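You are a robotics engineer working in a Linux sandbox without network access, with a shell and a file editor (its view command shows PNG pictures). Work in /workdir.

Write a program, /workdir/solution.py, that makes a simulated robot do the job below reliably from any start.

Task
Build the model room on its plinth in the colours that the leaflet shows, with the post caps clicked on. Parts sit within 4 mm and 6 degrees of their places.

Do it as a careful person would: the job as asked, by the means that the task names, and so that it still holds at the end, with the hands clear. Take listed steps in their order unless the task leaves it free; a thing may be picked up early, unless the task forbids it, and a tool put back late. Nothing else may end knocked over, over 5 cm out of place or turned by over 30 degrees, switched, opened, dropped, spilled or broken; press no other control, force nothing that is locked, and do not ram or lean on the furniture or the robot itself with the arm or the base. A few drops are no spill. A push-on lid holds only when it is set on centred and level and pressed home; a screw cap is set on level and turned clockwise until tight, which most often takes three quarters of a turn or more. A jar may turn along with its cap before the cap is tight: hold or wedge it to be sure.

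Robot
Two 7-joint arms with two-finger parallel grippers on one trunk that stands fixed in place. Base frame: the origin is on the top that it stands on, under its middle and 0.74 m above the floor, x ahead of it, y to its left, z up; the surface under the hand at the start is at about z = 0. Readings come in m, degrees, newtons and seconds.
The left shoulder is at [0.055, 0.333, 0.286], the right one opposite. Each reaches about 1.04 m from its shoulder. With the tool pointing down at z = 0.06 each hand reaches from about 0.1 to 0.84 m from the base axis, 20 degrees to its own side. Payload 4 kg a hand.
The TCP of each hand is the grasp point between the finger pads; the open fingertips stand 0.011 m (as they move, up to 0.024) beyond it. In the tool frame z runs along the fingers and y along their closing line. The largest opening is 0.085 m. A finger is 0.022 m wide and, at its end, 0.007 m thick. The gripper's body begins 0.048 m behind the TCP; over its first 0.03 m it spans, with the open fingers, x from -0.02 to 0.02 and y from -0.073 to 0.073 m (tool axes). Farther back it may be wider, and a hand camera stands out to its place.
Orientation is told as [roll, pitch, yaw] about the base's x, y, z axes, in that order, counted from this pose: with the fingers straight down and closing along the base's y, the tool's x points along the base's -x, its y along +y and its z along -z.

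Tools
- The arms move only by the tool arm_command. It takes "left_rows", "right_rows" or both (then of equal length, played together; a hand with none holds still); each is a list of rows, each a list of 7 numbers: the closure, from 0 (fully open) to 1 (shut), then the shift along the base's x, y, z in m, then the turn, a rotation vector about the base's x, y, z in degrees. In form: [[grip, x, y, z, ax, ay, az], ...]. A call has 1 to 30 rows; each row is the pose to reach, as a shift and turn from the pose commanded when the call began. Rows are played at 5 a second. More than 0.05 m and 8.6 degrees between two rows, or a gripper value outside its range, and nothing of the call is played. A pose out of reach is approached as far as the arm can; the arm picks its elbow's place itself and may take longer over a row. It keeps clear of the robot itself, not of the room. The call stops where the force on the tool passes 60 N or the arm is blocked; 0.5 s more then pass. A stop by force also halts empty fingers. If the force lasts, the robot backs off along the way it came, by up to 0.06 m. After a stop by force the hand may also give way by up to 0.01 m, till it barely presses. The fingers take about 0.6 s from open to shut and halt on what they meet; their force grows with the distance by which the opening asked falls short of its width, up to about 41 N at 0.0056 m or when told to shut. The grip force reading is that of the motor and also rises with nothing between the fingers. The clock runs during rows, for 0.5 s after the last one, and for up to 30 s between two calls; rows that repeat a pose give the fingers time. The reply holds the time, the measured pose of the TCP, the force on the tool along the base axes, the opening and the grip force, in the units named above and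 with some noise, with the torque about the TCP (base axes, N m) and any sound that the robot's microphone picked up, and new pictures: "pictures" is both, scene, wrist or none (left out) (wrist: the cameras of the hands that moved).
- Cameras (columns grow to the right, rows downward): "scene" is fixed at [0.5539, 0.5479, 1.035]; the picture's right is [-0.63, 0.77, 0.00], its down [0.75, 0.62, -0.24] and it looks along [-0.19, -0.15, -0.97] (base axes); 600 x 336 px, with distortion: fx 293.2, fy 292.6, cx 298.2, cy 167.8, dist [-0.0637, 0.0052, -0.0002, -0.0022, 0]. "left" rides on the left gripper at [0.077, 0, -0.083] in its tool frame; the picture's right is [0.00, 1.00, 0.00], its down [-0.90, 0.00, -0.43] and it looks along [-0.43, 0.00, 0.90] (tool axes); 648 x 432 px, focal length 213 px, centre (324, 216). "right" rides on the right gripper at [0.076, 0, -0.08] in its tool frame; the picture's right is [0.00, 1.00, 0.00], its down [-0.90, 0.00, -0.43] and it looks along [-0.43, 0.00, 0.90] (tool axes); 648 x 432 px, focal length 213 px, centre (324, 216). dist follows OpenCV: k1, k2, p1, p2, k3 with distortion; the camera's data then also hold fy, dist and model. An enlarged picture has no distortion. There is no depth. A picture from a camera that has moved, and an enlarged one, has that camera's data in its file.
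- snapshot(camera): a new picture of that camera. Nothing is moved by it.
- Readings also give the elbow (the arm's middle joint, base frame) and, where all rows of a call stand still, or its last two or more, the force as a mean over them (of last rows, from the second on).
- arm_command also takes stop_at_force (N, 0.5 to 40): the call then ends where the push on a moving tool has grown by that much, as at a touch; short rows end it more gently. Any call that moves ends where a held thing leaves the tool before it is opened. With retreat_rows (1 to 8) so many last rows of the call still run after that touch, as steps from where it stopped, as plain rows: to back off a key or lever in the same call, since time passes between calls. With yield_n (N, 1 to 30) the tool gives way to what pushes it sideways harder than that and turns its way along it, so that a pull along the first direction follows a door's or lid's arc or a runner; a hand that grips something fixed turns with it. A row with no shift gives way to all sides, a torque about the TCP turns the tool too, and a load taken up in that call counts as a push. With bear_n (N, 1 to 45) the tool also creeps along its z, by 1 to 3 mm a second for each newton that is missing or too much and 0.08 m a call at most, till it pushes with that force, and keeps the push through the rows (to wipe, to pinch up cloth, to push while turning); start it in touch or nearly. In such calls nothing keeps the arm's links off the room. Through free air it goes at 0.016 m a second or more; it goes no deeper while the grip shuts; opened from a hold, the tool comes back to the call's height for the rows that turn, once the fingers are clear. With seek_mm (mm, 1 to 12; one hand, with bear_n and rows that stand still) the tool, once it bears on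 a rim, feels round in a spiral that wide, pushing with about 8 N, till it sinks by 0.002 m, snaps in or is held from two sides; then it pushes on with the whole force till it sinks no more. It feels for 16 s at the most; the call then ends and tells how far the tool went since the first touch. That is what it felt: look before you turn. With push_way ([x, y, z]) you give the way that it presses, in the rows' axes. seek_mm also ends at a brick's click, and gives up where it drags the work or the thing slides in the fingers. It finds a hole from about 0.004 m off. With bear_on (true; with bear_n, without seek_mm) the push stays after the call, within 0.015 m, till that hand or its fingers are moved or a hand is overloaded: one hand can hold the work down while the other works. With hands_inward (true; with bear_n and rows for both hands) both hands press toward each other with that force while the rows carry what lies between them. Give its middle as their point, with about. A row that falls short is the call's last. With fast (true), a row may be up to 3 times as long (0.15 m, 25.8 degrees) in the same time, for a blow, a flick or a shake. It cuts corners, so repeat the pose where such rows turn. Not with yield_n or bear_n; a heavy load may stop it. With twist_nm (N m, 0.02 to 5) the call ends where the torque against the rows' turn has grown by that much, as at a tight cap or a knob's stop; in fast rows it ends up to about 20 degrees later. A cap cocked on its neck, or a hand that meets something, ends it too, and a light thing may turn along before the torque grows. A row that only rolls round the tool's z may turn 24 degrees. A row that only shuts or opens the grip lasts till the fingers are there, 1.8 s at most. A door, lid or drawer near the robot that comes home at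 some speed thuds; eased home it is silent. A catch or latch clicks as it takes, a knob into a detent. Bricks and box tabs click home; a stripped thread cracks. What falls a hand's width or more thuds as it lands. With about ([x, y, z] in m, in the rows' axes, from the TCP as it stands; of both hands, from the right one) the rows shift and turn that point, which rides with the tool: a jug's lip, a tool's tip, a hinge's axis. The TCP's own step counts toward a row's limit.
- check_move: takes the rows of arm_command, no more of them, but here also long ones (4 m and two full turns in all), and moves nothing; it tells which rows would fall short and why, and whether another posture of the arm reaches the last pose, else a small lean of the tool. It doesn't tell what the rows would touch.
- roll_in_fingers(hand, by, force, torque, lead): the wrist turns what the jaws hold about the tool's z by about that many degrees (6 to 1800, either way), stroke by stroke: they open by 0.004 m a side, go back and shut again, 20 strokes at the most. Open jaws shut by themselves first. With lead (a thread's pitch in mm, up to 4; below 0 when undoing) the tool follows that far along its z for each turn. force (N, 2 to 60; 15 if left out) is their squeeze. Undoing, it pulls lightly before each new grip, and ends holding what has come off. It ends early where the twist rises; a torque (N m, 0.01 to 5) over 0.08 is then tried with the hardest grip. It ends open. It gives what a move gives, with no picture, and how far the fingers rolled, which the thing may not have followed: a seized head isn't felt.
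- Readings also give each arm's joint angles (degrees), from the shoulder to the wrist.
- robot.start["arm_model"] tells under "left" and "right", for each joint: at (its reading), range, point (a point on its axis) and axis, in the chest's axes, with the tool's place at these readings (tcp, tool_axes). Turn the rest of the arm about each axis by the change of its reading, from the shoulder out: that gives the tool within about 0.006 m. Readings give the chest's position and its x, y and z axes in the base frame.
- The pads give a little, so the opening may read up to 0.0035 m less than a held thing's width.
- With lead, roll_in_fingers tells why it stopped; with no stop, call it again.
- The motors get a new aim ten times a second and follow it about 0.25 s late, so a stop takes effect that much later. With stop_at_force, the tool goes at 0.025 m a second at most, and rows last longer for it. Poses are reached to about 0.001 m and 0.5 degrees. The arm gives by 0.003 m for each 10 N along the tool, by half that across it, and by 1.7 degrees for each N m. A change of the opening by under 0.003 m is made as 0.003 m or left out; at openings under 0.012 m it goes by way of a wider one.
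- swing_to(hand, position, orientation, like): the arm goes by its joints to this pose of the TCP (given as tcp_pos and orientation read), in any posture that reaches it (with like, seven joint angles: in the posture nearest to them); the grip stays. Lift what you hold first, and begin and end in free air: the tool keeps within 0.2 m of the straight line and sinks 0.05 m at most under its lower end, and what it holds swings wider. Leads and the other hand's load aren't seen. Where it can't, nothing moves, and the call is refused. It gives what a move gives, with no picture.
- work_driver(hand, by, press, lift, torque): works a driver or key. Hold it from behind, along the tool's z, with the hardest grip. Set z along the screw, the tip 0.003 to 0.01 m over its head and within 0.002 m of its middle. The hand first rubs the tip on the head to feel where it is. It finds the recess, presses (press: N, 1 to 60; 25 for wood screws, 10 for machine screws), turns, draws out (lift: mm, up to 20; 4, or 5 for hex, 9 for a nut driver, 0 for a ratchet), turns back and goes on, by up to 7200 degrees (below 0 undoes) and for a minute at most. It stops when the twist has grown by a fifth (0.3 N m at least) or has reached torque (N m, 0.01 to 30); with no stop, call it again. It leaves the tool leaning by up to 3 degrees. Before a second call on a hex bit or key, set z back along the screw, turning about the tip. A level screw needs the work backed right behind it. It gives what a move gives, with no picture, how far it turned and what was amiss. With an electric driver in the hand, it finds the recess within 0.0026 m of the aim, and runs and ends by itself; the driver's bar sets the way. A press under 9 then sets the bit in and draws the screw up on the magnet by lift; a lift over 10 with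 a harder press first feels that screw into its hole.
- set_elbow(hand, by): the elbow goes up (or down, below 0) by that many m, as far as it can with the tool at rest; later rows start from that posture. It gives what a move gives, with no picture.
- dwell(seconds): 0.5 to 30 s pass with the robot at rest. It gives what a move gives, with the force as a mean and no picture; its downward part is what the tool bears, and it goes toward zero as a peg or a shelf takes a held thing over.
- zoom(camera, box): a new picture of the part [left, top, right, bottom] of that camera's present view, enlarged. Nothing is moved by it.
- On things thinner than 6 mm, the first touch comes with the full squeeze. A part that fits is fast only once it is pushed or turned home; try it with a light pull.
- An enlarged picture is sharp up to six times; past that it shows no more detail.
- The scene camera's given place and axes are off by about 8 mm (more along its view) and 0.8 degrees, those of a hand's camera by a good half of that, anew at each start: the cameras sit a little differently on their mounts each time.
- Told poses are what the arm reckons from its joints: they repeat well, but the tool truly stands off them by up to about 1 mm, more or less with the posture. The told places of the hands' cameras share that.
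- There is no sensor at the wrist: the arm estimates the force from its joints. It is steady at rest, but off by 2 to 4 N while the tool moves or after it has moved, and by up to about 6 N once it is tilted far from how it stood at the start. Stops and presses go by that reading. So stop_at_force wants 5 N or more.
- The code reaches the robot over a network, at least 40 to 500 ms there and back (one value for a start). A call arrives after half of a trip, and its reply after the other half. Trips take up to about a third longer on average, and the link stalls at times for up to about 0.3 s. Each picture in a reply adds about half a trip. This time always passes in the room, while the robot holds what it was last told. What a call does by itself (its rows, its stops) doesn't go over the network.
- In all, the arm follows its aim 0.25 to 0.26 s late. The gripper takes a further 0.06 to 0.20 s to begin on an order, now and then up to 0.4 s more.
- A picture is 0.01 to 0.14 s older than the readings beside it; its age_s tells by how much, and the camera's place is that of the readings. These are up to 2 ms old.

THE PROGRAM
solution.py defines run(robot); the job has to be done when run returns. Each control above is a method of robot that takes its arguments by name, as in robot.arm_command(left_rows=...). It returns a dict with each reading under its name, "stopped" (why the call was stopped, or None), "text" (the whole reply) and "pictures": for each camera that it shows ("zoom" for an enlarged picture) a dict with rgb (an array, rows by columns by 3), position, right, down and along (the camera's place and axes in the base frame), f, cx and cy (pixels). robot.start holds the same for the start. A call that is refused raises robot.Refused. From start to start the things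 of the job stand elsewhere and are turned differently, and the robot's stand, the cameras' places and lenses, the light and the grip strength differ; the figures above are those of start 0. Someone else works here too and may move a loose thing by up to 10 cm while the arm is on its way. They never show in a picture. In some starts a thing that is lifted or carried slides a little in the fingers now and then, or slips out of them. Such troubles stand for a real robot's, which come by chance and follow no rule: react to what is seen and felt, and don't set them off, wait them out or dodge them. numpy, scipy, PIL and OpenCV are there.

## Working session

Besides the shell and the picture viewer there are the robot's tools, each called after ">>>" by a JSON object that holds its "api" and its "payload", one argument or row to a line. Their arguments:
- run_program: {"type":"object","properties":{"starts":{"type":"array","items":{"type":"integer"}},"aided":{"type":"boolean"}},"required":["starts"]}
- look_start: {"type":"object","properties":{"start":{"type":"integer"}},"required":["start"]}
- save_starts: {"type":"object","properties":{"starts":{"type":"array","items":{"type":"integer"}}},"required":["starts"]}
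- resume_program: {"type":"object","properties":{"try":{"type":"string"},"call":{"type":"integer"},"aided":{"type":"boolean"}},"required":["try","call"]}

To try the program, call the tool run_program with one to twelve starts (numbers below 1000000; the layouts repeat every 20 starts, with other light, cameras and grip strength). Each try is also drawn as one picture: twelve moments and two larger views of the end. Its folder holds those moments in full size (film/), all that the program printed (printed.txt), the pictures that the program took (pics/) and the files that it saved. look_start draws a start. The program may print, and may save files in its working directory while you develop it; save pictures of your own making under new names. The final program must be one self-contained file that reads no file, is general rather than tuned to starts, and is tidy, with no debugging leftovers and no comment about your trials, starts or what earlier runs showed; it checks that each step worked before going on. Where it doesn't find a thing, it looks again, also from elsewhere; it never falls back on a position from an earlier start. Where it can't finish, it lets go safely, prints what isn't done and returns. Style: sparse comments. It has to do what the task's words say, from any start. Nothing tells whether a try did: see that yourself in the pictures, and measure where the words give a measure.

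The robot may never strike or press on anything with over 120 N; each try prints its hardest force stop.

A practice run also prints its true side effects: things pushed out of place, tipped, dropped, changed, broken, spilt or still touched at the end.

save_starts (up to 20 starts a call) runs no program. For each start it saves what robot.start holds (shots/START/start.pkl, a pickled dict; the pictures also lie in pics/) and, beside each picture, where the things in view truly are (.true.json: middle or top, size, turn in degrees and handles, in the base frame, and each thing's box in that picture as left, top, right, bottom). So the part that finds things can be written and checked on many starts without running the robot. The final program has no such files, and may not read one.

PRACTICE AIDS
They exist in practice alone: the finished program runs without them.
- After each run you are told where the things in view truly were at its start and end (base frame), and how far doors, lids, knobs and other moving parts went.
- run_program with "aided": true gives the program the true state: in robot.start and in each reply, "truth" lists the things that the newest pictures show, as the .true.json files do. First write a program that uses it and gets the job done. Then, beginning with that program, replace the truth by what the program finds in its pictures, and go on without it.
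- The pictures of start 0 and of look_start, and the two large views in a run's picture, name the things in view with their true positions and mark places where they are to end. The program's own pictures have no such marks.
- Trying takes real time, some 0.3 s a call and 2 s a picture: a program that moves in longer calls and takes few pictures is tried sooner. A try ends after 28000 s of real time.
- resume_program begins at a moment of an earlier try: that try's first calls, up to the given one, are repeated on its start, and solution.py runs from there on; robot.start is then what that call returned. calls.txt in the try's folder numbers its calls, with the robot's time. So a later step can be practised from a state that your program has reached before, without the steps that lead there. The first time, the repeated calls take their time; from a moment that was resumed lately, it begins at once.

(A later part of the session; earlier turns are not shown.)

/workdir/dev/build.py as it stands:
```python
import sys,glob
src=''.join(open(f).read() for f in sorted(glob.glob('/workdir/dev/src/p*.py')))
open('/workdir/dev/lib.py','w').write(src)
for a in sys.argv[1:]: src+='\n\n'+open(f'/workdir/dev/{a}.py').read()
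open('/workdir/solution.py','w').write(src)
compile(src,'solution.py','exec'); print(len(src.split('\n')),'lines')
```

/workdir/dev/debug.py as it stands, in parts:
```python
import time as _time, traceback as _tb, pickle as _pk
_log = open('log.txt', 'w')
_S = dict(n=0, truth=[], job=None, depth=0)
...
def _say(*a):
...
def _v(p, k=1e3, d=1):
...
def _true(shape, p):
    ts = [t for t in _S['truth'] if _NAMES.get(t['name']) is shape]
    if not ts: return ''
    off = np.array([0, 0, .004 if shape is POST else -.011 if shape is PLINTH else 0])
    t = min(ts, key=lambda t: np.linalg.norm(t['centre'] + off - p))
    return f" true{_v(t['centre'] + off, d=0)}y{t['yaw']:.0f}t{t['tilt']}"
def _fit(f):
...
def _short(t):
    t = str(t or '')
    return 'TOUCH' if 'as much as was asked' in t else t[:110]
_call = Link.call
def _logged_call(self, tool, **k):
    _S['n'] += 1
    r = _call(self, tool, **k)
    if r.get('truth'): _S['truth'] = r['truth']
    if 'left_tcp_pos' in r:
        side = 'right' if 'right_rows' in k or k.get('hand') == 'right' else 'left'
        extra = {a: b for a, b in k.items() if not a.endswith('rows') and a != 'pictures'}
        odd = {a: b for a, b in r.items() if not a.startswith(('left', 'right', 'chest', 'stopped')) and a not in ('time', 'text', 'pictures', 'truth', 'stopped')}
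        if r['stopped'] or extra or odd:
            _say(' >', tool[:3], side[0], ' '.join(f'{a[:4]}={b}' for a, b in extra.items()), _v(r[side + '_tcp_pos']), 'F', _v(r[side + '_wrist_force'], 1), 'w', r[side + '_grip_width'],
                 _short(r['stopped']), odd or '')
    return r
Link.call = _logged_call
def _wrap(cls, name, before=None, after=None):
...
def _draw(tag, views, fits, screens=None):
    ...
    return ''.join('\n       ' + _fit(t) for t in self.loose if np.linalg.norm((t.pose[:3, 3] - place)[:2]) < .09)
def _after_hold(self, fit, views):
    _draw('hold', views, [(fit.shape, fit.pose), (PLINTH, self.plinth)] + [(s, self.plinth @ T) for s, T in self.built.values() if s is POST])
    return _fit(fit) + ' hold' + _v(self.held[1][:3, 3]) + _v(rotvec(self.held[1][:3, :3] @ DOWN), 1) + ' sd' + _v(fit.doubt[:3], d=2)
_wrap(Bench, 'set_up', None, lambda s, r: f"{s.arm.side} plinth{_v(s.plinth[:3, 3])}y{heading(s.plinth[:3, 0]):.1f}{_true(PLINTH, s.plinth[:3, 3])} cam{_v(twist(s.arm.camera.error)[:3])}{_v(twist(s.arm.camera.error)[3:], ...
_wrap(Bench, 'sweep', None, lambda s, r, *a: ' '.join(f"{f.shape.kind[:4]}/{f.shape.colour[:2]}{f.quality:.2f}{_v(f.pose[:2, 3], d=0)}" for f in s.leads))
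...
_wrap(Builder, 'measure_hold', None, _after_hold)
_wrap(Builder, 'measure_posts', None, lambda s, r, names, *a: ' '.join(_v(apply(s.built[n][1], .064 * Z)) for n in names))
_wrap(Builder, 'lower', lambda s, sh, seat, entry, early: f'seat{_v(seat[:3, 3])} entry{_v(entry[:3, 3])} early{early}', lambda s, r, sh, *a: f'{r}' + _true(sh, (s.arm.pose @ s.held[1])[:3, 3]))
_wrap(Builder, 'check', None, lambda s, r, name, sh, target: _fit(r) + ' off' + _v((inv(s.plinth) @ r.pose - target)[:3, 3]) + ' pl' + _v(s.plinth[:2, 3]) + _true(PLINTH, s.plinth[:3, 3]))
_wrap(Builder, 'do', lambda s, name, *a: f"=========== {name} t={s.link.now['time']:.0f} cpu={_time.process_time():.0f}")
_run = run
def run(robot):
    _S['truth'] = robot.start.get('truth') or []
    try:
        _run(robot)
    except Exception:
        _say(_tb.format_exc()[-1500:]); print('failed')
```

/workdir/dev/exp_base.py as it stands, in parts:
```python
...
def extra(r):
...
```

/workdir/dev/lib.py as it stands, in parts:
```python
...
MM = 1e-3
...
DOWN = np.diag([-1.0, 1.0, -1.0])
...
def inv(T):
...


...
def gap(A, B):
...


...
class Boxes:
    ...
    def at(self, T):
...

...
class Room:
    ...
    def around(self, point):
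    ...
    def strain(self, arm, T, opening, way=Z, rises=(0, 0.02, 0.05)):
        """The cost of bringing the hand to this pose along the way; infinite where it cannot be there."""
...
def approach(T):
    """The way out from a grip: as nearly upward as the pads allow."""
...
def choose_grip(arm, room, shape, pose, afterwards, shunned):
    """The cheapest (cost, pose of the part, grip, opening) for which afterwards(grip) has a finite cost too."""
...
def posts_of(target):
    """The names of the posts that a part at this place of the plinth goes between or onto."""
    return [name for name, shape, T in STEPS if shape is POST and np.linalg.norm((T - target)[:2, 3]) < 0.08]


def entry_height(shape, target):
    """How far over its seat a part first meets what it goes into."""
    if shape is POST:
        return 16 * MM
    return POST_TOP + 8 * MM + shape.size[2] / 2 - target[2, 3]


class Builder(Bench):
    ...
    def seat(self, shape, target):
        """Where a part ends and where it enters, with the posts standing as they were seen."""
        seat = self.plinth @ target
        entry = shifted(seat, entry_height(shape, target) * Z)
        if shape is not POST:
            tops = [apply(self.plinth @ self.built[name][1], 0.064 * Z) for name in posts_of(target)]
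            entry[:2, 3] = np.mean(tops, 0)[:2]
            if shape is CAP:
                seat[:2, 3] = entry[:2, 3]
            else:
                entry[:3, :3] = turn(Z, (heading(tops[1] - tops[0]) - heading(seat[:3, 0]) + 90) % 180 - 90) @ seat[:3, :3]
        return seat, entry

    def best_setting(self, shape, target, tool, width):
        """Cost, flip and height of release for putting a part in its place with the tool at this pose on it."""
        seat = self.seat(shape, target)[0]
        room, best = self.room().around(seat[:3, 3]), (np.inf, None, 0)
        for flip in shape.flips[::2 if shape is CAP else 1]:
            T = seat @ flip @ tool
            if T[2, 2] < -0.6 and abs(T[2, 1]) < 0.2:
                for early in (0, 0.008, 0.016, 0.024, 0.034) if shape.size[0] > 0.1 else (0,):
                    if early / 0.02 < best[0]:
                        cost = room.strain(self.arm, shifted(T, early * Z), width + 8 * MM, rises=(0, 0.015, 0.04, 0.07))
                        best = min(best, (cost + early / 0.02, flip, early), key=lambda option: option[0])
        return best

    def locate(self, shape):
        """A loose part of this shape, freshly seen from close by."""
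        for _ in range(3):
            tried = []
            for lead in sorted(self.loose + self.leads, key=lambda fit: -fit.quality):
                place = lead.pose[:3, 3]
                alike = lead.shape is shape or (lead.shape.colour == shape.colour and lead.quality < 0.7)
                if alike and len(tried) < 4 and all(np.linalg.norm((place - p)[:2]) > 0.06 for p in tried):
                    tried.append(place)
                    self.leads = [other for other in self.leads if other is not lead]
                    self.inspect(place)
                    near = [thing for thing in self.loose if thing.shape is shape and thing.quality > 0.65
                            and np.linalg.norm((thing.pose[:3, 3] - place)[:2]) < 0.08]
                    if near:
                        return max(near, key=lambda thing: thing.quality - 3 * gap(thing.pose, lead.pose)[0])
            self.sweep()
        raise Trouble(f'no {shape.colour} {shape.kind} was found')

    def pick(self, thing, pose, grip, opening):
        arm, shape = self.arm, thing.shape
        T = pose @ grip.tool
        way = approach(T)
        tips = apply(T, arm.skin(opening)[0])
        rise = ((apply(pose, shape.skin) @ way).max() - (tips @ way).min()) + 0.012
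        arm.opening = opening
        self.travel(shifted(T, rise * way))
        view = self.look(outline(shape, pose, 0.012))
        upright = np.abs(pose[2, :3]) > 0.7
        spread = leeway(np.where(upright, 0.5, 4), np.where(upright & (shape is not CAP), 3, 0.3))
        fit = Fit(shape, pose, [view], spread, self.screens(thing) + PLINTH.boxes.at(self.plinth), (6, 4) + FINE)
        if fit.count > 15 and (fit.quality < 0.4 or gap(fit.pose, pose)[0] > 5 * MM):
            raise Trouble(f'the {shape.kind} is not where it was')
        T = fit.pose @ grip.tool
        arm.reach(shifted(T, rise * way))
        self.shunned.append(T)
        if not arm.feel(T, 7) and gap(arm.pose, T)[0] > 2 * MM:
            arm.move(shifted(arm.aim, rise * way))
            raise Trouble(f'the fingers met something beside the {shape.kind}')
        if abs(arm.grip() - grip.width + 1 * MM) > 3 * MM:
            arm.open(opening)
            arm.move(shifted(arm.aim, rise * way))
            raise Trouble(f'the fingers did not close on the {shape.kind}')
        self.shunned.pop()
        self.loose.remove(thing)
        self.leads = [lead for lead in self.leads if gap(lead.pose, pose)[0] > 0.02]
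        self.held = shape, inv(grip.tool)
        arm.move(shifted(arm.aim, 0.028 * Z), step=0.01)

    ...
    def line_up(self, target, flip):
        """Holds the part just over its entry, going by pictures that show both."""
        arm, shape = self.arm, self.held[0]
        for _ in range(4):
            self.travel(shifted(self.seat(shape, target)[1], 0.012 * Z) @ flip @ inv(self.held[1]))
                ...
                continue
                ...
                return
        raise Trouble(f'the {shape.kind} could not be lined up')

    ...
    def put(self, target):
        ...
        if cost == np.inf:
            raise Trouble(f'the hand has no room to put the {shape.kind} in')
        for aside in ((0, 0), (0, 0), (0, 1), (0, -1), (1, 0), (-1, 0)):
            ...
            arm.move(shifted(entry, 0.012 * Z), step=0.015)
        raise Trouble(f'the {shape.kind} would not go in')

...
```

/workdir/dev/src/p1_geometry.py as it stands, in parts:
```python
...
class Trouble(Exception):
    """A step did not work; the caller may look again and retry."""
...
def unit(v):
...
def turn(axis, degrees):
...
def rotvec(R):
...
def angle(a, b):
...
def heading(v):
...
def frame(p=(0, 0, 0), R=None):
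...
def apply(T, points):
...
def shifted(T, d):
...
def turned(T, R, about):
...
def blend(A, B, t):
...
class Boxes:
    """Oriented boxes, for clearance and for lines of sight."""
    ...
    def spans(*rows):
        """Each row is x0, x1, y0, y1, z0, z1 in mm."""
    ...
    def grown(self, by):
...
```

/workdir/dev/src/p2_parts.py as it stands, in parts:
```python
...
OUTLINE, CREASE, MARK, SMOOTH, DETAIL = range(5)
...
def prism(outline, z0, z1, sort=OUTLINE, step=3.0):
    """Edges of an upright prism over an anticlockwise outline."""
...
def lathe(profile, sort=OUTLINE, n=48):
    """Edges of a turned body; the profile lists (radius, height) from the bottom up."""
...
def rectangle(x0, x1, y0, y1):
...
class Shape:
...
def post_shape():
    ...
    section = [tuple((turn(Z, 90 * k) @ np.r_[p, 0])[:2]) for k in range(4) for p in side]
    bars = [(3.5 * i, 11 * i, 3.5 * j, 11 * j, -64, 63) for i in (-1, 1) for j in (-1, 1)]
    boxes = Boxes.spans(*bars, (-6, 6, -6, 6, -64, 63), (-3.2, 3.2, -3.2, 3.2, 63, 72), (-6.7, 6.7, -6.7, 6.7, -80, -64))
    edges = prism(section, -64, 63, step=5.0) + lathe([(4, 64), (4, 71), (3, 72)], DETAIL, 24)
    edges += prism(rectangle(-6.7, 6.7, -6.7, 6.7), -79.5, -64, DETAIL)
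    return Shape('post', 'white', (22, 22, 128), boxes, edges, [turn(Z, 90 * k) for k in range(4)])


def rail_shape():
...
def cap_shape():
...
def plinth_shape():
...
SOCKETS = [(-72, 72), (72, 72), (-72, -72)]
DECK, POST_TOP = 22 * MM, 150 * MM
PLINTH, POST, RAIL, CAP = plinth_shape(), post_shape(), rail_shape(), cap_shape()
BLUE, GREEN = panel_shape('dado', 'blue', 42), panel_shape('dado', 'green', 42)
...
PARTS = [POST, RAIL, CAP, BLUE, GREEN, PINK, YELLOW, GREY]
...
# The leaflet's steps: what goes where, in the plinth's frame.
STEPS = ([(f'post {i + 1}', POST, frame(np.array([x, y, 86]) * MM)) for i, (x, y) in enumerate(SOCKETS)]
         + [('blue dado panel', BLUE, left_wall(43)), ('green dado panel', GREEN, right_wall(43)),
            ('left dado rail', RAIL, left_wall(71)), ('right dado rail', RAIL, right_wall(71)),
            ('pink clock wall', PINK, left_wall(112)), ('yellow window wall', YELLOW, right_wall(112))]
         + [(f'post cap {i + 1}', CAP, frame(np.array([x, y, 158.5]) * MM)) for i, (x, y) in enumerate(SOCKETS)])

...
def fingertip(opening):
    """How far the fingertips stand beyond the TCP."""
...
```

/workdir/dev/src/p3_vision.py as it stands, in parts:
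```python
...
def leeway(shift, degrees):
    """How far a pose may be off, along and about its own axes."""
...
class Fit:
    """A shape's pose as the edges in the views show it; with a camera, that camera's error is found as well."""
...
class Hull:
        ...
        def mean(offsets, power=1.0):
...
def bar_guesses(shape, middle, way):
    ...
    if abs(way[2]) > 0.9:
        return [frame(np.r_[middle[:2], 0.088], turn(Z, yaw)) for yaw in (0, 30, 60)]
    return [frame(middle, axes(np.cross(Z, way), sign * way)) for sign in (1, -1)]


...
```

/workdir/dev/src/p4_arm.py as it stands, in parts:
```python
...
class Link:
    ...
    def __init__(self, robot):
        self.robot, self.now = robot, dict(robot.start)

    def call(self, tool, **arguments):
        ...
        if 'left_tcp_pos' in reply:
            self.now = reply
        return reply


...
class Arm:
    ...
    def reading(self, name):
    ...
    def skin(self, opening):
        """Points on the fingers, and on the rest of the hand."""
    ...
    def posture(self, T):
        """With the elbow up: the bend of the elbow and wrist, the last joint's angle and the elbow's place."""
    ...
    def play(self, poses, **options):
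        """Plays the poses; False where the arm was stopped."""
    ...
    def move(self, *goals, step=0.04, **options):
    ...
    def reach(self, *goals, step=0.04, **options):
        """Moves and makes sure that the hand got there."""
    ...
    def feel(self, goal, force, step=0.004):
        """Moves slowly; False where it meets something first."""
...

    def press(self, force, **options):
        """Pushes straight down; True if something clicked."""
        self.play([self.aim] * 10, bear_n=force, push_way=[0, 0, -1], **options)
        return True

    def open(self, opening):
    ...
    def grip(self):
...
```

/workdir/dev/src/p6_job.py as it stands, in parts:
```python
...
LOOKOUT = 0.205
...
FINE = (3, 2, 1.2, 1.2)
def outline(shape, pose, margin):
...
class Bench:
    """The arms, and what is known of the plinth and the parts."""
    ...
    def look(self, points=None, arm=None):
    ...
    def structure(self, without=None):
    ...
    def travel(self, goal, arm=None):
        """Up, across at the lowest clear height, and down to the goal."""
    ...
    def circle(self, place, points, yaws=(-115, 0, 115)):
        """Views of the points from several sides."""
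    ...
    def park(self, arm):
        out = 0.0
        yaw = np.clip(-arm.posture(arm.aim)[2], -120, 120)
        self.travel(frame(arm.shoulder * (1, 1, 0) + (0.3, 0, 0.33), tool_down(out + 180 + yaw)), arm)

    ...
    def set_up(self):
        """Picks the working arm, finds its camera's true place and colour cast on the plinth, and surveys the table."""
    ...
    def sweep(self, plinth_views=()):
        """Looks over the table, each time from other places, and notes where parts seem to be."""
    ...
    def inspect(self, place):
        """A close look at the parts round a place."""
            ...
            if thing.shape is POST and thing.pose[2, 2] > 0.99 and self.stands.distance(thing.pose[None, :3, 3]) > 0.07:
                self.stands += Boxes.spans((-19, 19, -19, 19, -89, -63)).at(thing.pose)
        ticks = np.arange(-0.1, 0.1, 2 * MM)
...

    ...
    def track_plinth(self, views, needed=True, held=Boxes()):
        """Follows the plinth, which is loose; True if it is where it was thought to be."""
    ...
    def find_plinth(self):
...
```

View /workdir/dev/a.png

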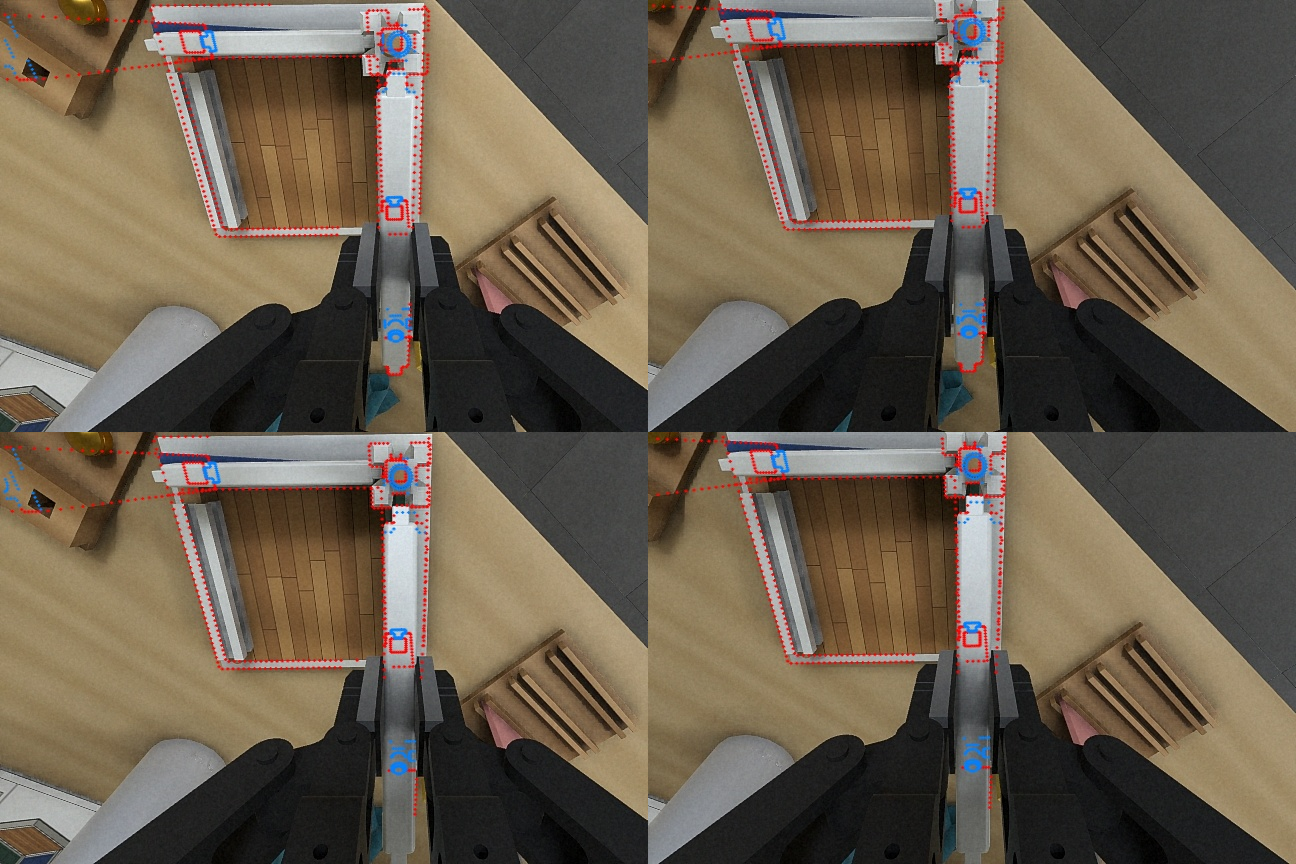

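```bash
cd /workdir
ls runs/014_start4/pics | sed -n 1,8p; ls runs/014_start4/pics | wc -l; ls runs/014_start4/pics | grep -c png; ls runs/014_start4/pics | tail -3; cat runs/014_start4/pics/$(ls runs/014_start4/pics | grep json | sed -n 40p)
```

```text
000_left.json
000_left.png
000_right.json
000_right.png
000_scene.json
000_scene.png
004_left.json
004_left.png
262
131
416_zoom.png
418_zoom.json
418_zoom.png
{"position": [0.4175, 0.3094, 0.2417], "right": [0.6682, -0.744, -0.0011], "down": [-0.6754, -0.6073, 0.4184], "along": [-0.312, -0.2788, -0.9082], "f": 234.8, "cx": 357.1, "cy": 238.0, "age_s": 0.029}
```

```bash
cd /workdir && cat > dev/pic.py <<'EOF'
import sys, os, json, cv2, numpy as np
def pics(run):
    d = f'/workdir/runs/{run}'
    calls = [int(l.split()[0]) for l in open(d + '/calls.txt') if l.split()[-1] in ('zoom', 'snapshot')]
    files = sorted((f for f in os.listdir(d + '/pics') if f.endswith('.png') and not f.startswith('000')), key=lambda f: int(f.split('_')[0]))
    return {c: f'{d}/pics/{f}' for c, f in zip(calls, files)}
def load(path):
    p = json.load(open(path[:-4] + '.json')); p['rgb'] = cv2.imread(path)[..., ::-1].copy()
    return p
EOF
python3 -c "
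import sys; sys.path.insert(0,'dev')
from pic import *
P=pics('014_start4'); print(len(P))
out=[]
for n in (186,210,235):
    a=cv2.imread(P[n]); b=cv2.imread(f'runs/014_start4/o{n:04d}_hold.jpg')
    x={186:(270,0),210:(200,0),235:(270,0)}[n]
    out.append(np.vstack([cv2.resize(i[0:110,x[0]:x[0]+110],None,fx=4,fy=4,interpolation=cv2.INTER_CUBIC) for i in (a,b)]))
cv2.imwrite('dev/a.png',np.hstack(out))"
```

```text
128
```

View /workdir/dev/a.png

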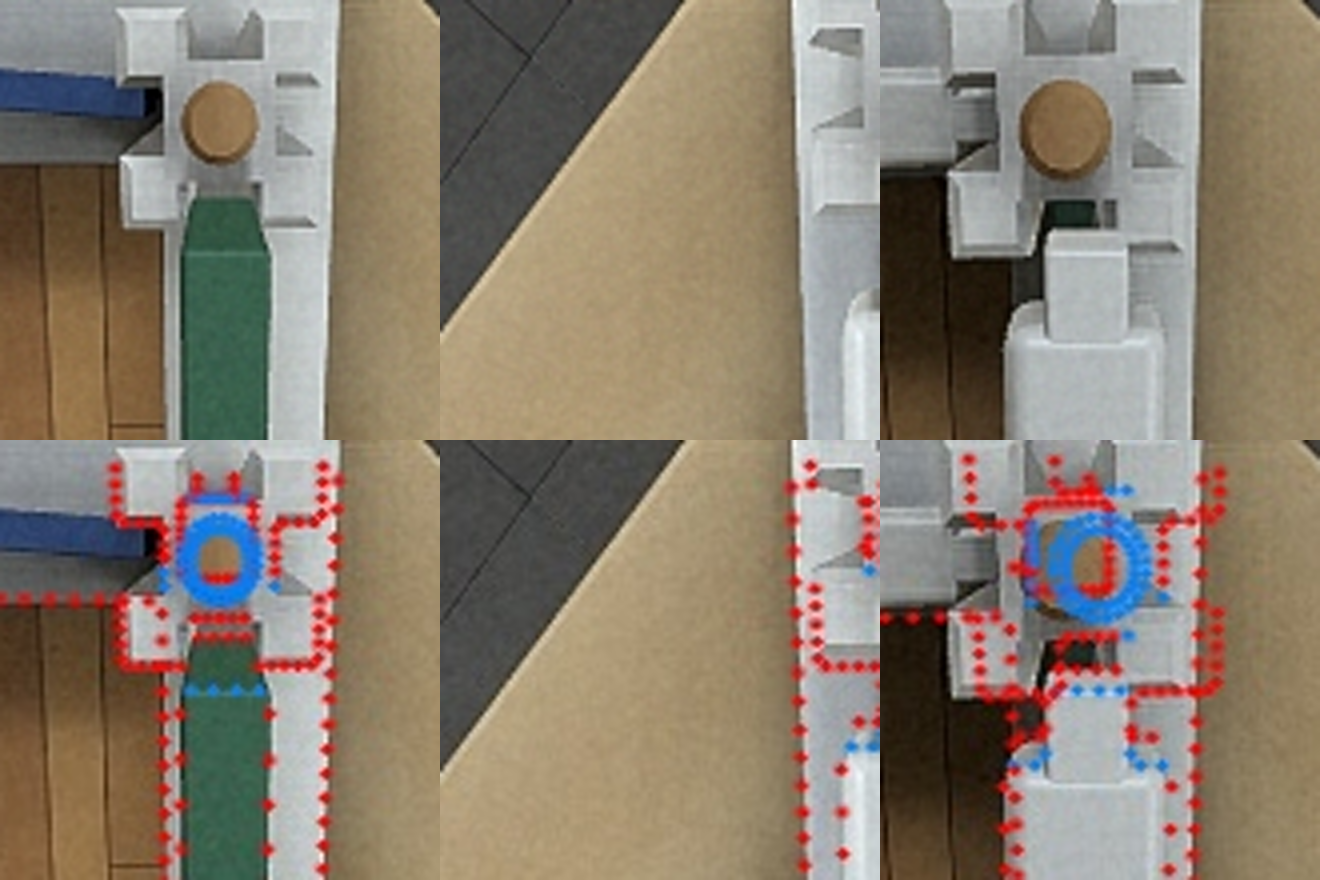

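```bash
cd /workdir
python3 - <<'EOF'
import re
def sub(path, a, b):
    s = open(path).read(); assert s.count(a) == 1, (path, a, s.count(a)); open(path, 'w').write(s.replace(a, b))
p = 'dev/src/p2_parts.py'
sub(p, """    bars = [(3.5 * i, 11 * i, 3.5 * j, 11 * j, -64, 63) for i in (-1, 1) for j in (-1, 1)]
    boxes = Boxes.spans(*bars, (-6, 6, -6, 6, -64, 63), (-3.2, 3.2, -3.2, 3.2, 63, 72), (-6.7, 6.7, -6.7, 6.7, -80, -64))
    edges = prism(section, -64, 63, step=5.0) + lathe([(4, 64), (4, 71), (3, 72)], DETAIL, 24)
    edges += prism(rectangle(-6.7, 6.7, -6.7, 6.7), -79.5, -64, DETAIL)
    return Shape('post', 'white', (22, 22, 128), boxes, edges, [turn(Z, 90 * k) for k in range(4)])
""", """    bars = [(3.5 * i, 11 * i, 3.5 * j, 11 * j, -63, 62) for i in (-1, 1) for j in (-1, 1)]
    boxes = Boxes.spans(*bars, (-6, 6, -6, 6, -63, 62), (-2.8, 2.8, -2.8, 2.8, 62, 71), (-6.7, 6.7, -6.7, 6.7, -81, -63))
    edges = prism(section, -63, 62, step=5.0) + lathe([(4, 63), (4, 70), (3, 71)], DETAIL, 24)
    edges += prism(rectangle(-6.7, 6.7, -6.7, 6.7), -80.7, -63, DETAIL)
    return Shape('post', 'white', (22, 22, 126), boxes, edges, [turn(Z, 90 * k) for k in range(4)])


def peg_shape():
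    return Shape('peg', 'wood', (8, 8, 8), Boxes.spans((-2.8, 2.8, -2.8, 2.8, 0, 8)), lathe([(4, 0), (4, 7), (3, 8)], n=36), [])
""")
sub(p, "DECK, POST_TOP = 22 * MM, 150 * MM\nPLINTH, POST, RAIL, CAP = plinth_shape(), post_shape(), rail_shape(), cap_shape()",
       "DECK, POST_TOP, TENON = 22 * MM, 148 * MM, 18 * MM\nPLINTH, POST, PEG, RAIL, CAP = plinth_shape(), post_shape(), peg_shape(), rail_shape(), cap_shape()")
sub(p, "[x, y, 86]", "[x, y, 85]")
sub(p, "[x, y, 158.5]", "[x, y, 156.5]")
sub('dev/src/p3_vision.py', "np.r_[middle[:2], 0.088]", "np.r_[middle[:2], 0.09]")
sub('dev/src/p6_job.py', "(-19, 19, -19, 19, -89, -63)", "(-19, 19, -19, 19, -90, -64)")
p = 'dev/src/p4_arm.py'
sub(p, "self.robot, self.now = robot, dict(robot.start)", "self.robot, self.now, self.clicks = robot, dict(robot.start), 0")
sub(p, """            self.now = reply
        return reply""", """            self.now = reply
        self.clicks += any(sound in str(reply.get('heard')) for sound in ('snap', 'click'))
        return reply""")
sub(p, '''    def press(self, force, **options):
        """Pushes straight down; True if something clicked."""
        self.play([self.aim] * 10, bear_n=force, push_way=[0, 0, -1], **options)
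        return True
''', '''    def touch(self, goal):
        """Goes down to the goal; True where it comes to bear on something first."""
        for _ in range(4):
            if self.feel(goal, 7) and self.pose[2, 3] < goal[2, 3] + 2 * MM:
                return False
            height = self.pose[2, 3]
            self.move(shifted(self.aim, -2 * MM * Z))
            if height - self.pose[2, 3] < 1.2 * MM:
                break
        return True

    def sink(self, goals):
        """Goes down by way of the goals; False once the hand lags, which shows a touch sooner than the force does."""
        lag = 0.0
        for i, goal in enumerate(goals):
            height, asked = self.pose[2, 3], self.aim[2, 3] - goal[2, 3]
            free = self.feel(goal, 9)
            lag += (i > 0) * (asked - height + self.pose[2, 3])
            if not free or lag > 1.3 * MM:
                return False
        return True

    def seek(self):
        self.play([self.aim] * 2, bear_n=12, seek_mm=3, push_way=[0, 0, -1])

    def tip(self):
        return apply(self.pose, fingertip(self.width) * Z)

    def press(self, force, over):
        """Pushes down from a touch, up to that force or a click, with the fingertips kept over a point.

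        The arm gives sideways under load, so each step steers it back. Returns how high the fingertips stood at the end.
        """
        start, clicks = shifted(self.aim, (over - self.tip()) * (1, 1, 0)), self.link.clicks
        for _ in range(24):
            aside = np.clip(0.7 * (over - self.tip()), -MM, MM) + self.aim[:3, 3] - start[:3, 3]
            goal = shifted(start, np.r_[np.clip(aside[:2], -8 * MM, 8 * MM), self.aim[2, 3] - start[2, 3] - 2.5 * MM])
            if not self.play([goal]):
                break
            self.aim = goal
            if self.link.clicks > clicks or self.reading('wrist_force')[2] > force:
                break
        height = self.tip()[2]
        self.move(start, shifted(start, 0.025 * Z), step=0.008)
        return height
''')
p = 'dev/src/p6_job.py'
sub(p, """        out = 0.0
        yaw = np.clip(-arm.posture(arm.aim)[2], -120, 120)
        self.travel(frame(arm.shoulder * (1, 1, 0) + (0.3, 0, 0.33), tool_down(out + 180 + yaw)), arm)""",
"""        yaw = np.clip(-arm.posture(arm.aim)[2], -120, 120)
        self.travel(frame(arm.shoulder * (1, 1, 0) + (0.3, 0, 0.33), tool_down(180 + yaw)), arm)""")
EOF
cat > dev/src/p7_build.py <<'EOF'


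# ---------------------------------------------------------------- building

ASIDES = [frame(np.array([x, y, 0]) * MM, turn(Z, yaw)) for x, y, yaw in (
    (0, 0, 0), (0, 0, 0), (0, 0.8, 0), (0, -0.8, 0), (0.8, 0, 0), (-0.8, 0, 0), (0, 0, 0.6), (0, 0, -0.6))]


def posts_of(target):
    """The names of the posts that a part at this place of the plinth goes between or onto."""
    return [name for name, shape, T in STEPS if shape is POST and np.linalg.norm((T - target)[:2, 3]) < 0.08]


def entry_height(shape, target):
    """How far over its seat a part first meets what it goes into."""
    if shape is POST:
        return TENON
    return POST_TOP + (shape is CAP) * PEG.size[2] + shape.size[2] / 2 - target[2, 3]


class Builder(Bench):
    def __init__(self, robot):
        super().__init__(robot)
        self.shunned, self.lost = [], None
        self.tops = {name: np.r_[T[:2, 3], POST_TOP] for name, shape, T in STEPS if shape is POST}

    def seat(self, shape, target):
        """Where a part ends and where it enters, with the posts standing as they were seen."""
        seat = self.plinth @ target
        entry = shifted(seat, entry_height(shape, target) * Z)
        if shape is not POST:
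            tops = [apply(self.plinth, self.tops[name]) for name in posts_of(target)]
            entry[:2, 3] = np.mean(tops, 0)[:2]
            if shape is CAP:
                seat[:2, 3] = entry[:2, 3]
            else:
                entry[:3, :3] = turn(Z, (heading(tops[1] - tops[0]) - heading(seat[:3, 0]) + 90) % 180 - 90) @ seat[:3, :3]
        return seat, entry

    def best_setting(self, shape, target, tool, width):
        """Cost, flip and height of release for putting a part in its place with the tool at this pose on it."""
        seat = self.seat(shape, target)[0]
        room, best = self.room().around(seat[:3, 3]), (np.inf, None, 0)
        for flip in shape.flips[::2 if shape is CAP else 1]:
            T = seat @ flip @ tool
            if T[2, 2] < -0.6 and abs(T[2, 1]) < 0.2:
                for early in (0, 0.008, 0.016, 0.024, 0.034) if shape.size[0] > 0.1 else (0,):
                    if early / 0.02 < best[0]:
                        cost = room.strain(self.arm, shifted(T, early * Z), width + 8 * MM, rises=(0, 0.015, 0.04, 0.07))
                        best = min(best, (cost + early / 0.02, flip, early), key=lambda option: option[0])
        return best

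    def locate(self, shape):
        """A loose part of this shape, freshly seen from close by; one that got lost on the way comes first."""
        for _ in range(3):
            tried = []
            places = [fit.pose[:3, 3] for fit in sorted(self.loose + self.leads, key=lambda fit: -fit.quality)
                      if fit.shape is shape or (fit.shape.colour == shape.colour and fit.quality < 0.7)]
            if self.lost is not None:
                places, self.lost = [self.lost] + places, None
            for place in places:
                if len(tried) < 4 and all(np.linalg.norm((place - p)[:2]) > 0.06 for p in tried):
                    tried.append(place)
                    self.leads = [lead for lead in self.leads if np.linalg.norm((lead.pose[:3, 3] - place)[:2]) > 0.03]
                    self.inspect(place)
                    distance = {thing: np.linalg.norm((thing.pose[:3, 3] - place)[:2]) for thing in self.loose
                                if thing.shape is shape and thing.quality > 0.65}
                    near = [thing for thing in distance if distance[thing] < 0.08]
                    if near:
                        return max(near, key=lambda thing: thing.quality - 3 * distance[thing])
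            self.sweep()
        raise Trouble(f'no {shape.colour} {shape.kind} was found')

    def pick(self, thing, pose, grip, opening):
        arm, shape = self.arm, thing.shape
        T = pose @ grip.tool
        way = approach(T)
        tips = apply(T, arm.skin(opening)[0])
        rise = ((apply(pose, shape.skin) @ way).max() - (tips @ way).min()) + 0.012
        arm.opening = opening
        self.travel(shifted(T, rise * way))
        view = self.look(outline(shape, pose, 0.012))
        upright = np.abs(pose[2, :3]) > 0.7
        spread = leeway(np.where(upright, 0.5, 4), np.where(upright & (shape is not CAP), 3, 0.3))
        fit = Fit(shape, pose, [view], spread, self.screens(thing) + PLINTH.boxes.at(self.plinth), (6, 4) + FINE)
        if fit.count > 15 and (fit.quality < 0.4 or gap(fit.pose, pose)[0] > 5 * MM):
            raise Trouble(f'the {shape.kind} is not where it was')
        T = fit.pose @ grip.tool
        arm.reach(shifted(T, rise * way))
        self.shunned.append(T)
        if not arm.feel(T, 7) and gap(arm.pose, T)[0] > 2 * MM:
            arm.move(shifted(arm.aim, rise * way))
            raise Trouble(f'the fingers met something beside the {shape.kind}')
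        if abs(arm.grip() - grip.width + 1 * MM) > 3 * MM:
            arm.open(opening)
            arm.move(shifted(arm.aim, rise * way))
            raise Trouble(f'the fingers did not close on the {shape.kind}')
        self.shunned.pop()
        self.loose.remove(thing)
        self.leads = [lead for lead in self.leads if gap(lead.pose, pose)[0] > 0.02]
        self.held = shape, inv(arm.pose) @ fit.pose
        arm.move(shifted(arm.aim, 0.028 * Z), step=0.01)

    def measure_hold(self, views, height=None):
        """Finds how the part sits in the fingers now; it may have slid or swivelled. A touch tells its height."""
        shape, hold = self.held
        tool = self.arm.pose
        pose, closing = tool @ hold, np.abs(hold[1, :3]) > 0.7
        if height is not None:
            pose[2, 3] = height
        upright = np.abs(pose[2, :3]) > 0.7
        spread = leeway(np.where(closing, 1, np.where(upright, 5 if height is None else 0.3, 2.5)), np.where(closing, 5, 0.4))
        fits = []
        for slid, swivel in itertools.product((0, 5, 11) if height is None else (0,), (0, -6, 6, -14, 14)):
            start = shifted(turned(pose, turn(tool[:3, 1], swivel), self.arm.tip() - 0.008 * tool[:3, 2]), -slid * MM * Z)
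            fits.append(Fit(shape, start, views, spread, self.structure(), (4,) + FINE))
        fit = max(fits, key=lambda fit: fit.quality - np.dot(gap(fit.pose, pose), (6, 0.006)))
        self.held = shape, inv(tool) @ (fit.pose if fit.quality > 0.35 else pose)
        return fit

    def measure_pegs(self, names, views, held=Boxes()):
        """Finds the tops of the posts, which may lean in their sockets."""
        for name in names:
            guess = self.plinth @ frame(self.tops[name])
            fit = Fit(PEG, guess, views, leeway((2, 2, 0.1), 0.01), self.screens(name) + held, (4,) + FINE)
            if fit.score > 0.55 and fit.count > 20:
                self.tops[name] = apply(inv(self.plinth), fit.pose[:3, 3])

    def measure_all(self, target, detail, height=None):
        """Looks at the held part and its place together; False if the plinth is not where it was."""
        shape, hold = self.held
        whole = np.vstack([outline(shape, self.arm.pose @ hold, 0.014), outline(PLINTH, self.plinth, 0)])
        views = [self.look(whole), self.look(detail)]
        self.measure_hold(views, height)
        held = shape.boxes.at(self.arm.pose @ self.held[1]).grown(0.5 * MM)
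        if not self.track_plinth(views, held=held):
            return False
        if shape is not POST:
            self.measure_pegs(posts_of(target), views, held)
        return True

    def tool_poses(self, target, flip):
        """The tool with the held part at its seat and at its entry."""
        return [T @ flip @ inv(self.held[1]) for T in self.seat(self.held[0], target)]

    def line_up(self, target, flip):
        """Holds the part over its entry, going by pictures that show both."""
        arm, shape = self.arm, self.held[0]
        hover = (0.028 if shape is CAP else 0.02) * Z
        for _ in range(5):
            self.travel(shifted(self.tool_poses(target, flip)[1], hover))
            seen = [outline(shape, T, 0.014) for T in (arm.pose @ self.held[1], self.seat(shape, target)[1])]
            if not self.measure_all(target, np.vstack(seen)):
                self.find_plinth()
                continue
            goal = shifted(self.tool_poses(target, flip)[1], hover)
            if np.linalg.norm((goal - arm.pose)[:2, 3]) < 3 * MM and gap(goal, arm.pose)[1] < 2.5:
                return
        raise Trouble(f'the {shape.kind} could not be lined up')

    def plant(self, target, flip):
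        """Stands the post beside its socket, where it can be measured best, and feels it in from there."""
        arm = self.arm
        entry = self.tool_poses(target, flip)[1]
        beside = shifted(entry, -4 * MM * unit(entry[:3, 0] * (1, 1, 0)))
        arm.reach(shifted(beside, 0.014 * Z))
        if not arm.touch(shifted(beside, -0.024 * Z)):
            return False
        rim, foot = arm.pose[2, 3], self.plinth @ shifted(target, (DECK + 0.01 - target[2, 3]) * Z)
        if not self.measure_all(target, outline(CAP, foot, 0.012), target[2, 3] + TENON):
            return False
        entry = self.tool_poses(target, flip)[1]
        arm.move(shifted(arm.aim, 0.009 * Z), shifted(entry, 0.006 * Z), shifted(entry, 0.002 * Z), step=0.004)
        arm.seek()
        return rim - arm.pose[2, 3] > 0.009

    def slide_in(self, target, flip, early):
        """Lowers a panel or rail down the grooves; False if it catches."""
        seat, entry = self.tool_poses(target, flip)
        total = entry[2, 3] - seat[2, 3]
        depths = np.r_[-0.016, -0.011, 0.005, 0.011, 0.017, np.arange(0.032, total - early - 0.01, 0.02)]
        depths = np.r_[depths, total - (early or np.arange(0.006, -0.012, -0.004))]
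        poses = [blend(entry, seat, np.clip(depth / total, 0, 1)) for depth in depths]
        poses = [shifted(T, (entry[2, 3] - depth - T[2, 3]) * Z) for T, depth in zip(poses, depths)]
        self.arm.reach(poses[0])
        self.arm.sink(poses[1:])
        return self.arm.pose[2, 3] - seat[2, 3] < early + 0.014

    def set_on(self, target, flip):
        """Lowers a cap onto its peg; False if it stands on top of the peg or meets nothing."""
        seat, entry = self.tool_poses(target, flip)
        self.arm.reach(shifted(entry, 0.016 * Z))
        heights = np.r_[0.019, np.arange(0.008, -0.012, -0.003)]
        return not self.arm.sink([shifted(seat, height * Z) for height in heights])

    def let_go(self):
        arm = self.arm
        arm.open(arm.width + 9 * MM)
        self.held = None
        arm.move(shifted(arm.aim, 0.045 * approach(arm.aim)), step=0.015)

    def put(self, target):
        """Lowers the held part into its place and lets go; tells whether it was let go before it was home."""
        arm, shape = self.arm, self.held[0]
        for aside in ASIDES:
            cost, flip, early = self.best_setting(shape, target, inv(self.held[1]), arm.width)
            if cost == np.inf:
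                raise Trouble(f'the hand has no room to put the {shape.kind} in')
            self.line_up(target, flip)
            flip = flip @ aside
            if self.plant(target, flip) if shape is POST else (
                    self.set_on(target, flip) if shape is CAP else self.slide_in(target, flip, early)):
                self.let_go()
                return early > 0
            arm.move(shifted(arm.aim, (self.tool_poses(target, flip)[1][2, 3] + 0.02 - arm.aim[2, 3]) * Z), step=0.008)
        raise Trouble(f'the {shape.kind} would not go in')

    def survey(self):
        """Views of the model from three sides."""
        region = np.vstack([outline(PLINTH, shifted(self.plinth, z * Z), 0) for z in (0, 0.16)])
        views = self.circle(self.plinth[:3, 3], region)
        if not self.track_plinth(views):
            self.find_plinth()
            views = self.circle(self.plinth[:3, 3], None)
        return views

    def find_in_place(self, name, shape, target, views):
        """The part's pose on the plinth, if it is at its place or straight over it."""
        seat, screens = self.plinth @ target, self.screens(name) + PLINTH.boxes.at(self.plinth)
        if shape is CAP:
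            screens, heights = self.screens(name).near(seat[:3, 3], 0) + Boxes(), (0, 0.005)
        else:
            heights = (0, 0.008) if shape is POST else np.arange(0, 0.05, 0.008)
        fits = [Fit(shape, shifted(seat, h * Z), views, leeway((2, 2, 4), 3), screens, (5,) + FINE) for h in heights]
        fit = max(fits, key=lambda fit: fit.quality - 3 * gap(fit.pose, seat)[0])
        pose = inv(self.plinth) @ fit.pose
        off, tilt = np.linalg.norm((pose - target)[:2, 3]), angle(pose[:3, 2], Z)
        return pose if fit.quality > 0.55 and off < (5 if shape is CAP else 3) * MM and tilt < 12 else None

    def press_home(self, shape, target, pose):
        """Pushes a part down with the shut fingers; tells how much too high it is then."""
        arm = self.arm
        home, top = (apply(self.plinth @ T, shape.size / 2 * Z) for T in (target, pose))
        room = self.room().around(home)
        options = [frame(home - fingertip(0) * R[:, 2], R) for pitch in (0, -12, 12)
                   for R in (tool_down(yaw, pitch) for yaw in range(0, 360, 15))]
        costs = [room.strain(arm, shifted(T, 3 * MM * Z), 0) + gap(T, arm.aim)[1] / 180 for T in options]
        if min(costs) == np.inf:
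            raise Trouble(f'the hand has no room to press the {shape.kind} home')
        T = shifted(options[np.argmin(costs)], (top - home) * (1, 1, 0))
        arm.opening = 0.0
        self.travel(shifted(T, (top[2] - home[2] + 0.014) * Z))
        if not arm.touch(shifted(T, -0.007 * Z)):
            raise Trouble(f'the fingers did not meet the {shape.kind}')
        if shape is CAP and arm.tip()[2] - home[2] > 5 * MM:
            raise Trouble('the cap is not down on its peg')
        return arm.press(50 if shape is CAP else 12, home) - home[2]

    def fetch(self, shape, target):
        """Ends with a part in the hand, held so that it can be put in its place."""
        thing = self.locate(shape)
        room = self.room(thing).around(thing.pose[:3, 3])
        plan = choose_grip(self.arm, room, shape, thing.pose,
                           lambda grip: self.best_setting(shape, target, grip.tool, grip.width)[0], self.shunned)
        if not plan:
            raise Trouble('no grip')
        self.pick(thing, *plan[1:])

    def do(self, name, shape, target):
        if not self.held:
            self.fetch(shape, target)
        early = self.put(target)
        self.lost = apply(self.plinth, target[:3, 3])
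        views = self.survey()
        pose = self.find_in_place(name, shape, target, views)
        if pose is None:
            raise Trouble(f'the {shape.kind} is not in its place')
        if shape is CAP or (shape is not POST and (early or pose[2, 3] - target[2, 3] > 1.5 * MM)):
            if self.press_home(shape, target, pose) > 2.5 * MM:
                raise Trouble(f'the {shape.kind} does not go home')
        self.built[name], self.lost = (shape, target), None
        if shape is not CAP:
            self.measure_pegs([post for post in self.tops if post in self.built], views)

    def recover(self):
        """After a trouble: notes where a dropped part may be, and lifts the hand clear."""
        arm = self.arm
        if not arm.holding:
            if self.held:
                self.lost, self.held = arm.pose[:3, 3], None
            arm.open(arm.width + 9 * MM)
        arm.move(shifted(arm.aim, max(0.03, LOOKOUT - arm.aim[2, 3]) * Z), step=0.02)

    def build(self):
        for step in STEPS:
            for attempt in range(6):
                try:
                    if attempt:
                        self.recover()
                    self.do(*step)
                    break
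                except Trouble as trouble:
                    print(f'{step[0]}: {trouble}')
            else:
                return


def run(robot):
    job = Builder(robot)
    job.set_up()
    job.build()
    job.park(job.arm)
EOF
python3 - <<'EOF'
def sub(path, a, b):
    s = open(path).read(); assert s.count(a) == 1, (path, a, s.count(a)); open(path, 'w').write(s.replace(a, b))
p='/workdir/dev/src/p7_build.py'
sub(p, "screens, heights = self.screens(name).near(seat[:3, 3], 0) + Boxes(), (0, 0.005)", "heights = (0, 0.005)")
p='/workdir/dev/debug.py'
s=open(p).read()
s=s.replace(".004 if shape is POST", ".005 if shape is POST")
a=s.index("def _after_hold"); b=s.index("_wrap(Bench, 'set_up'")
s=s[:a]+'''def _after_hold(self, fit, views, height=None):
    _draw('hold', views, [(fit.shape, fit.pose), (PLINTH, self.plinth)])
    return _fit(fit) + ' hold' + _v(self.held[1][:3, 3]) + _v(rotvec(self.held[1][:3, :3] @ DOWN), 1)
_look = Bench.look
_meta = []
def _logged_look(self, points=None, arm=None):
    v = _look(self, points, arm); arm = arm or self.arm
    _meta.append(dict(n=_S['n'], side=arm.side, tool=arm.pose, width=arm.width, truth=_S['truth'], error=arm.camera.error.copy(), balance=arm.camera.balance,
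                      plinth=self.plinth, built=list(self.built), held=self.held and (PARTS.index(self.held[0]), self.held[1])))
    return v
Bench.look = _logged_look
def _after_find(s, pose, name, shape, target, views):
    _draw('chk', views, [(shape, s.plinth @ (target if pose is None else pose))])
    return ('NONE' if pose is None else 'off' + _v((pose - target)[:3, 3]) + f't{angle(pose[:3, 2], Z):.1f}') + ' seat' + _v((s.plinth @ target)[:3, 3]) + _true(shape, (s.plinth @ target)[:3, 3])
def _held_true(s):
    return _true(s.held[0], (s.arm.pose @ s.held[1])[:3, 3]) if s.held else ''
'''+s[b:]
a=s.index("_wrap(Builder, 'measure_posts'"); b=s.index("_wrap(Builder, 'do'")
s=s[:a]+'''_wrap(Builder, 'measure_pegs', None, lambda s, r, names, *a: ' '.join(_v(s.tops[n][:2]) for n in names))
for _n in ('plant', 'slide_in', 'set_on'):
    _wrap(Builder, _n, None, lambda s, r, target, flip, *a: f'{r} tcp{_v(s.arm.pose[:3, 3])} seat{_v(s.tool_poses(target, flip)[0][:3, 3])} {a}' + _held_true(s))
_wrap(Builder, 'find_in_place', None, _after_find)
_wrap(Builder, 'press_home', None, lambda s, r, sh, target, pose: f'{r * 1e3:.1f} clicks{s.link.clicks}' + _true(sh, (s.plinth @ target)[:3, 3]))
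'''+s[b:]
s=s.replace("""        _say(_tb.format_exc()[-1500:]); print('failed')""", """        _say(_tb.format_exc()[-1500:]); print('failed')
    _pk.dump(_meta, open('meta.pkl', 'wb'))""")
a=s.index("        extra = {a: b"); b=s.index("    return r\nLink.call")
s=s[:a]+'''        extra = {a: b for a, b in k.items() if not a.endswith('rows') and a not in ('pictures', 'push_way')}
        line = (tool[:3], side[0], ' '.join(f'{a[:4]}={b}' for a, b in extra.items()), _v(r[side + '_tcp_pos']), 'F', _v(r[side + '_wrist_force'], 1), 'w', r[side + '_grip_width'],
                _short(r['stopped']), r.get('heard') or '')
        print(f"[{_S['n']}]", *line, file=_moves, flush=True)
        if r.get('heard') or (r['stopped'] and _short(r['stopped']) != 'TOUCH'):
            _say(' >', *line)
'''+s[b:]
s=s.replace("_log = open('log.txt', 'w')", "_log, _moves = open('log.txt', 'w'), open('moves.txt', 'w')")
s=s.replace("return 'TOUCH' if 'as much as was asked' in t else t[:110]", "return 'TOUCH' if 'as much as was asked' in t else t.split('): ')[-1][:70]")
open(p,'w').write(s)
EOF
python3 dev/build.py debug && python3 -c "import solution"
```

```text
1731 lines
```

>>> {"api": "run_program", "payload": {
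  "starts": [4],
  "aided": true
}}

```text
start 4: the program ran to its end; ended at 1022 s after 560 calls; force stops 0; side effects: none; picture: runs/018_start4/film.png
truly, at the start (base frame, m): model plinth middle [0.366, 0.36, 0.011], turned -138.0 degrees; grooved post middle [0.28, 0.536, 0.085], turned 90.0 degrees; grooved post middle [0.28, 0.59, 0.085], turned 90.0 degrees; grooved post middle [0.28, 0.644, 0.085], turned 90.0 degrees; green dado panel middle [0.403, 0.077, 0.029], turned 85.0 degrees; blue dado panel middle [0.447, 0.073, 0.029], turned 85.0 degrees; dado rail middle [0.395, 0.59, 0.015], turned 90.0 degrees; dado rail middle [0.44, 0.59, 0.015], turned 90.0 degrees; yellow window wall middle [0.272, 0.088, 0.042], turned 85.0 degrees; pink clock wall middle [0.359, 0.08, 0.042], turned 85.0 degrees; post cap middle [0.34, 0.534, 0.017], turned 90.0 degrees; post cap middle [0.34, 0.59, 0.017], turned 90.0 degrees; post cap middle [0.34, 0.646, 0.017], turned 90.0 degrees; grey window wall middle [0.316, 0.084, 0.042], turned 85.0 degrees; wall panel rack middle [0.359, 0.08, 0.01], turned 85.0 degrees; post rack middle [0.355, 0.59, 0.014], turned 90.0 degrees
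truly, at the end (base frame, m): model plinth middle [0.366, 0.359, 0.011], turned -138.0 degrees; grooved post middle [0.468, 0.354, 0.08], turned -138.0 degrees; grooved post middle [0.372, 0.461, 0.08], turned -139.0 degrees; grooved post middle [0.361, 0.258, 0.08], turned -138.0 degrees; green dado panel middle [0.415, 0.306, 0.043], turned -138.0 degrees; blue dado panel middle [0.42, 0.407, 0.043], turned 132.0 degrees; dado rail middle [0.42, 0.408, 0.071], turned 132.0 degrees; dado rail middle [0.415, 0.306, 0.071], turned 42.0 degrees; yellow window wall middle [0.414, 0.306, 0.112], turned -138.0 degrees; pink clock wall middle [0.42, 0.408, 0.112], turned 132.0 degrees; post cap middle [0.468, 0.354, 0.157], turned -123.0 degrees; post cap middle [0.361, 0.258, 0.157], turned 162.0 degrees; post cap middle [0.372, 0.461, 0.157], turned -153.0 degrees; dose collar middle [0.23, -0.255, 0.007], turned 90.0 degrees; plunger knob middle [0.227, -0.18, 0.013], turned 90.0 degrees; grey window wall middle [0.312, 0.084, 0.042], turned 85.0 degrees
post 3: arm_command was refused: row 8 steps farther than a row can; nothing moved
post 3: arm_command was refused: row 10 steps farther than a row can; nothing moved
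post 3: arm_command was refused: row 12 steps farther than a row can; nothing moved
```

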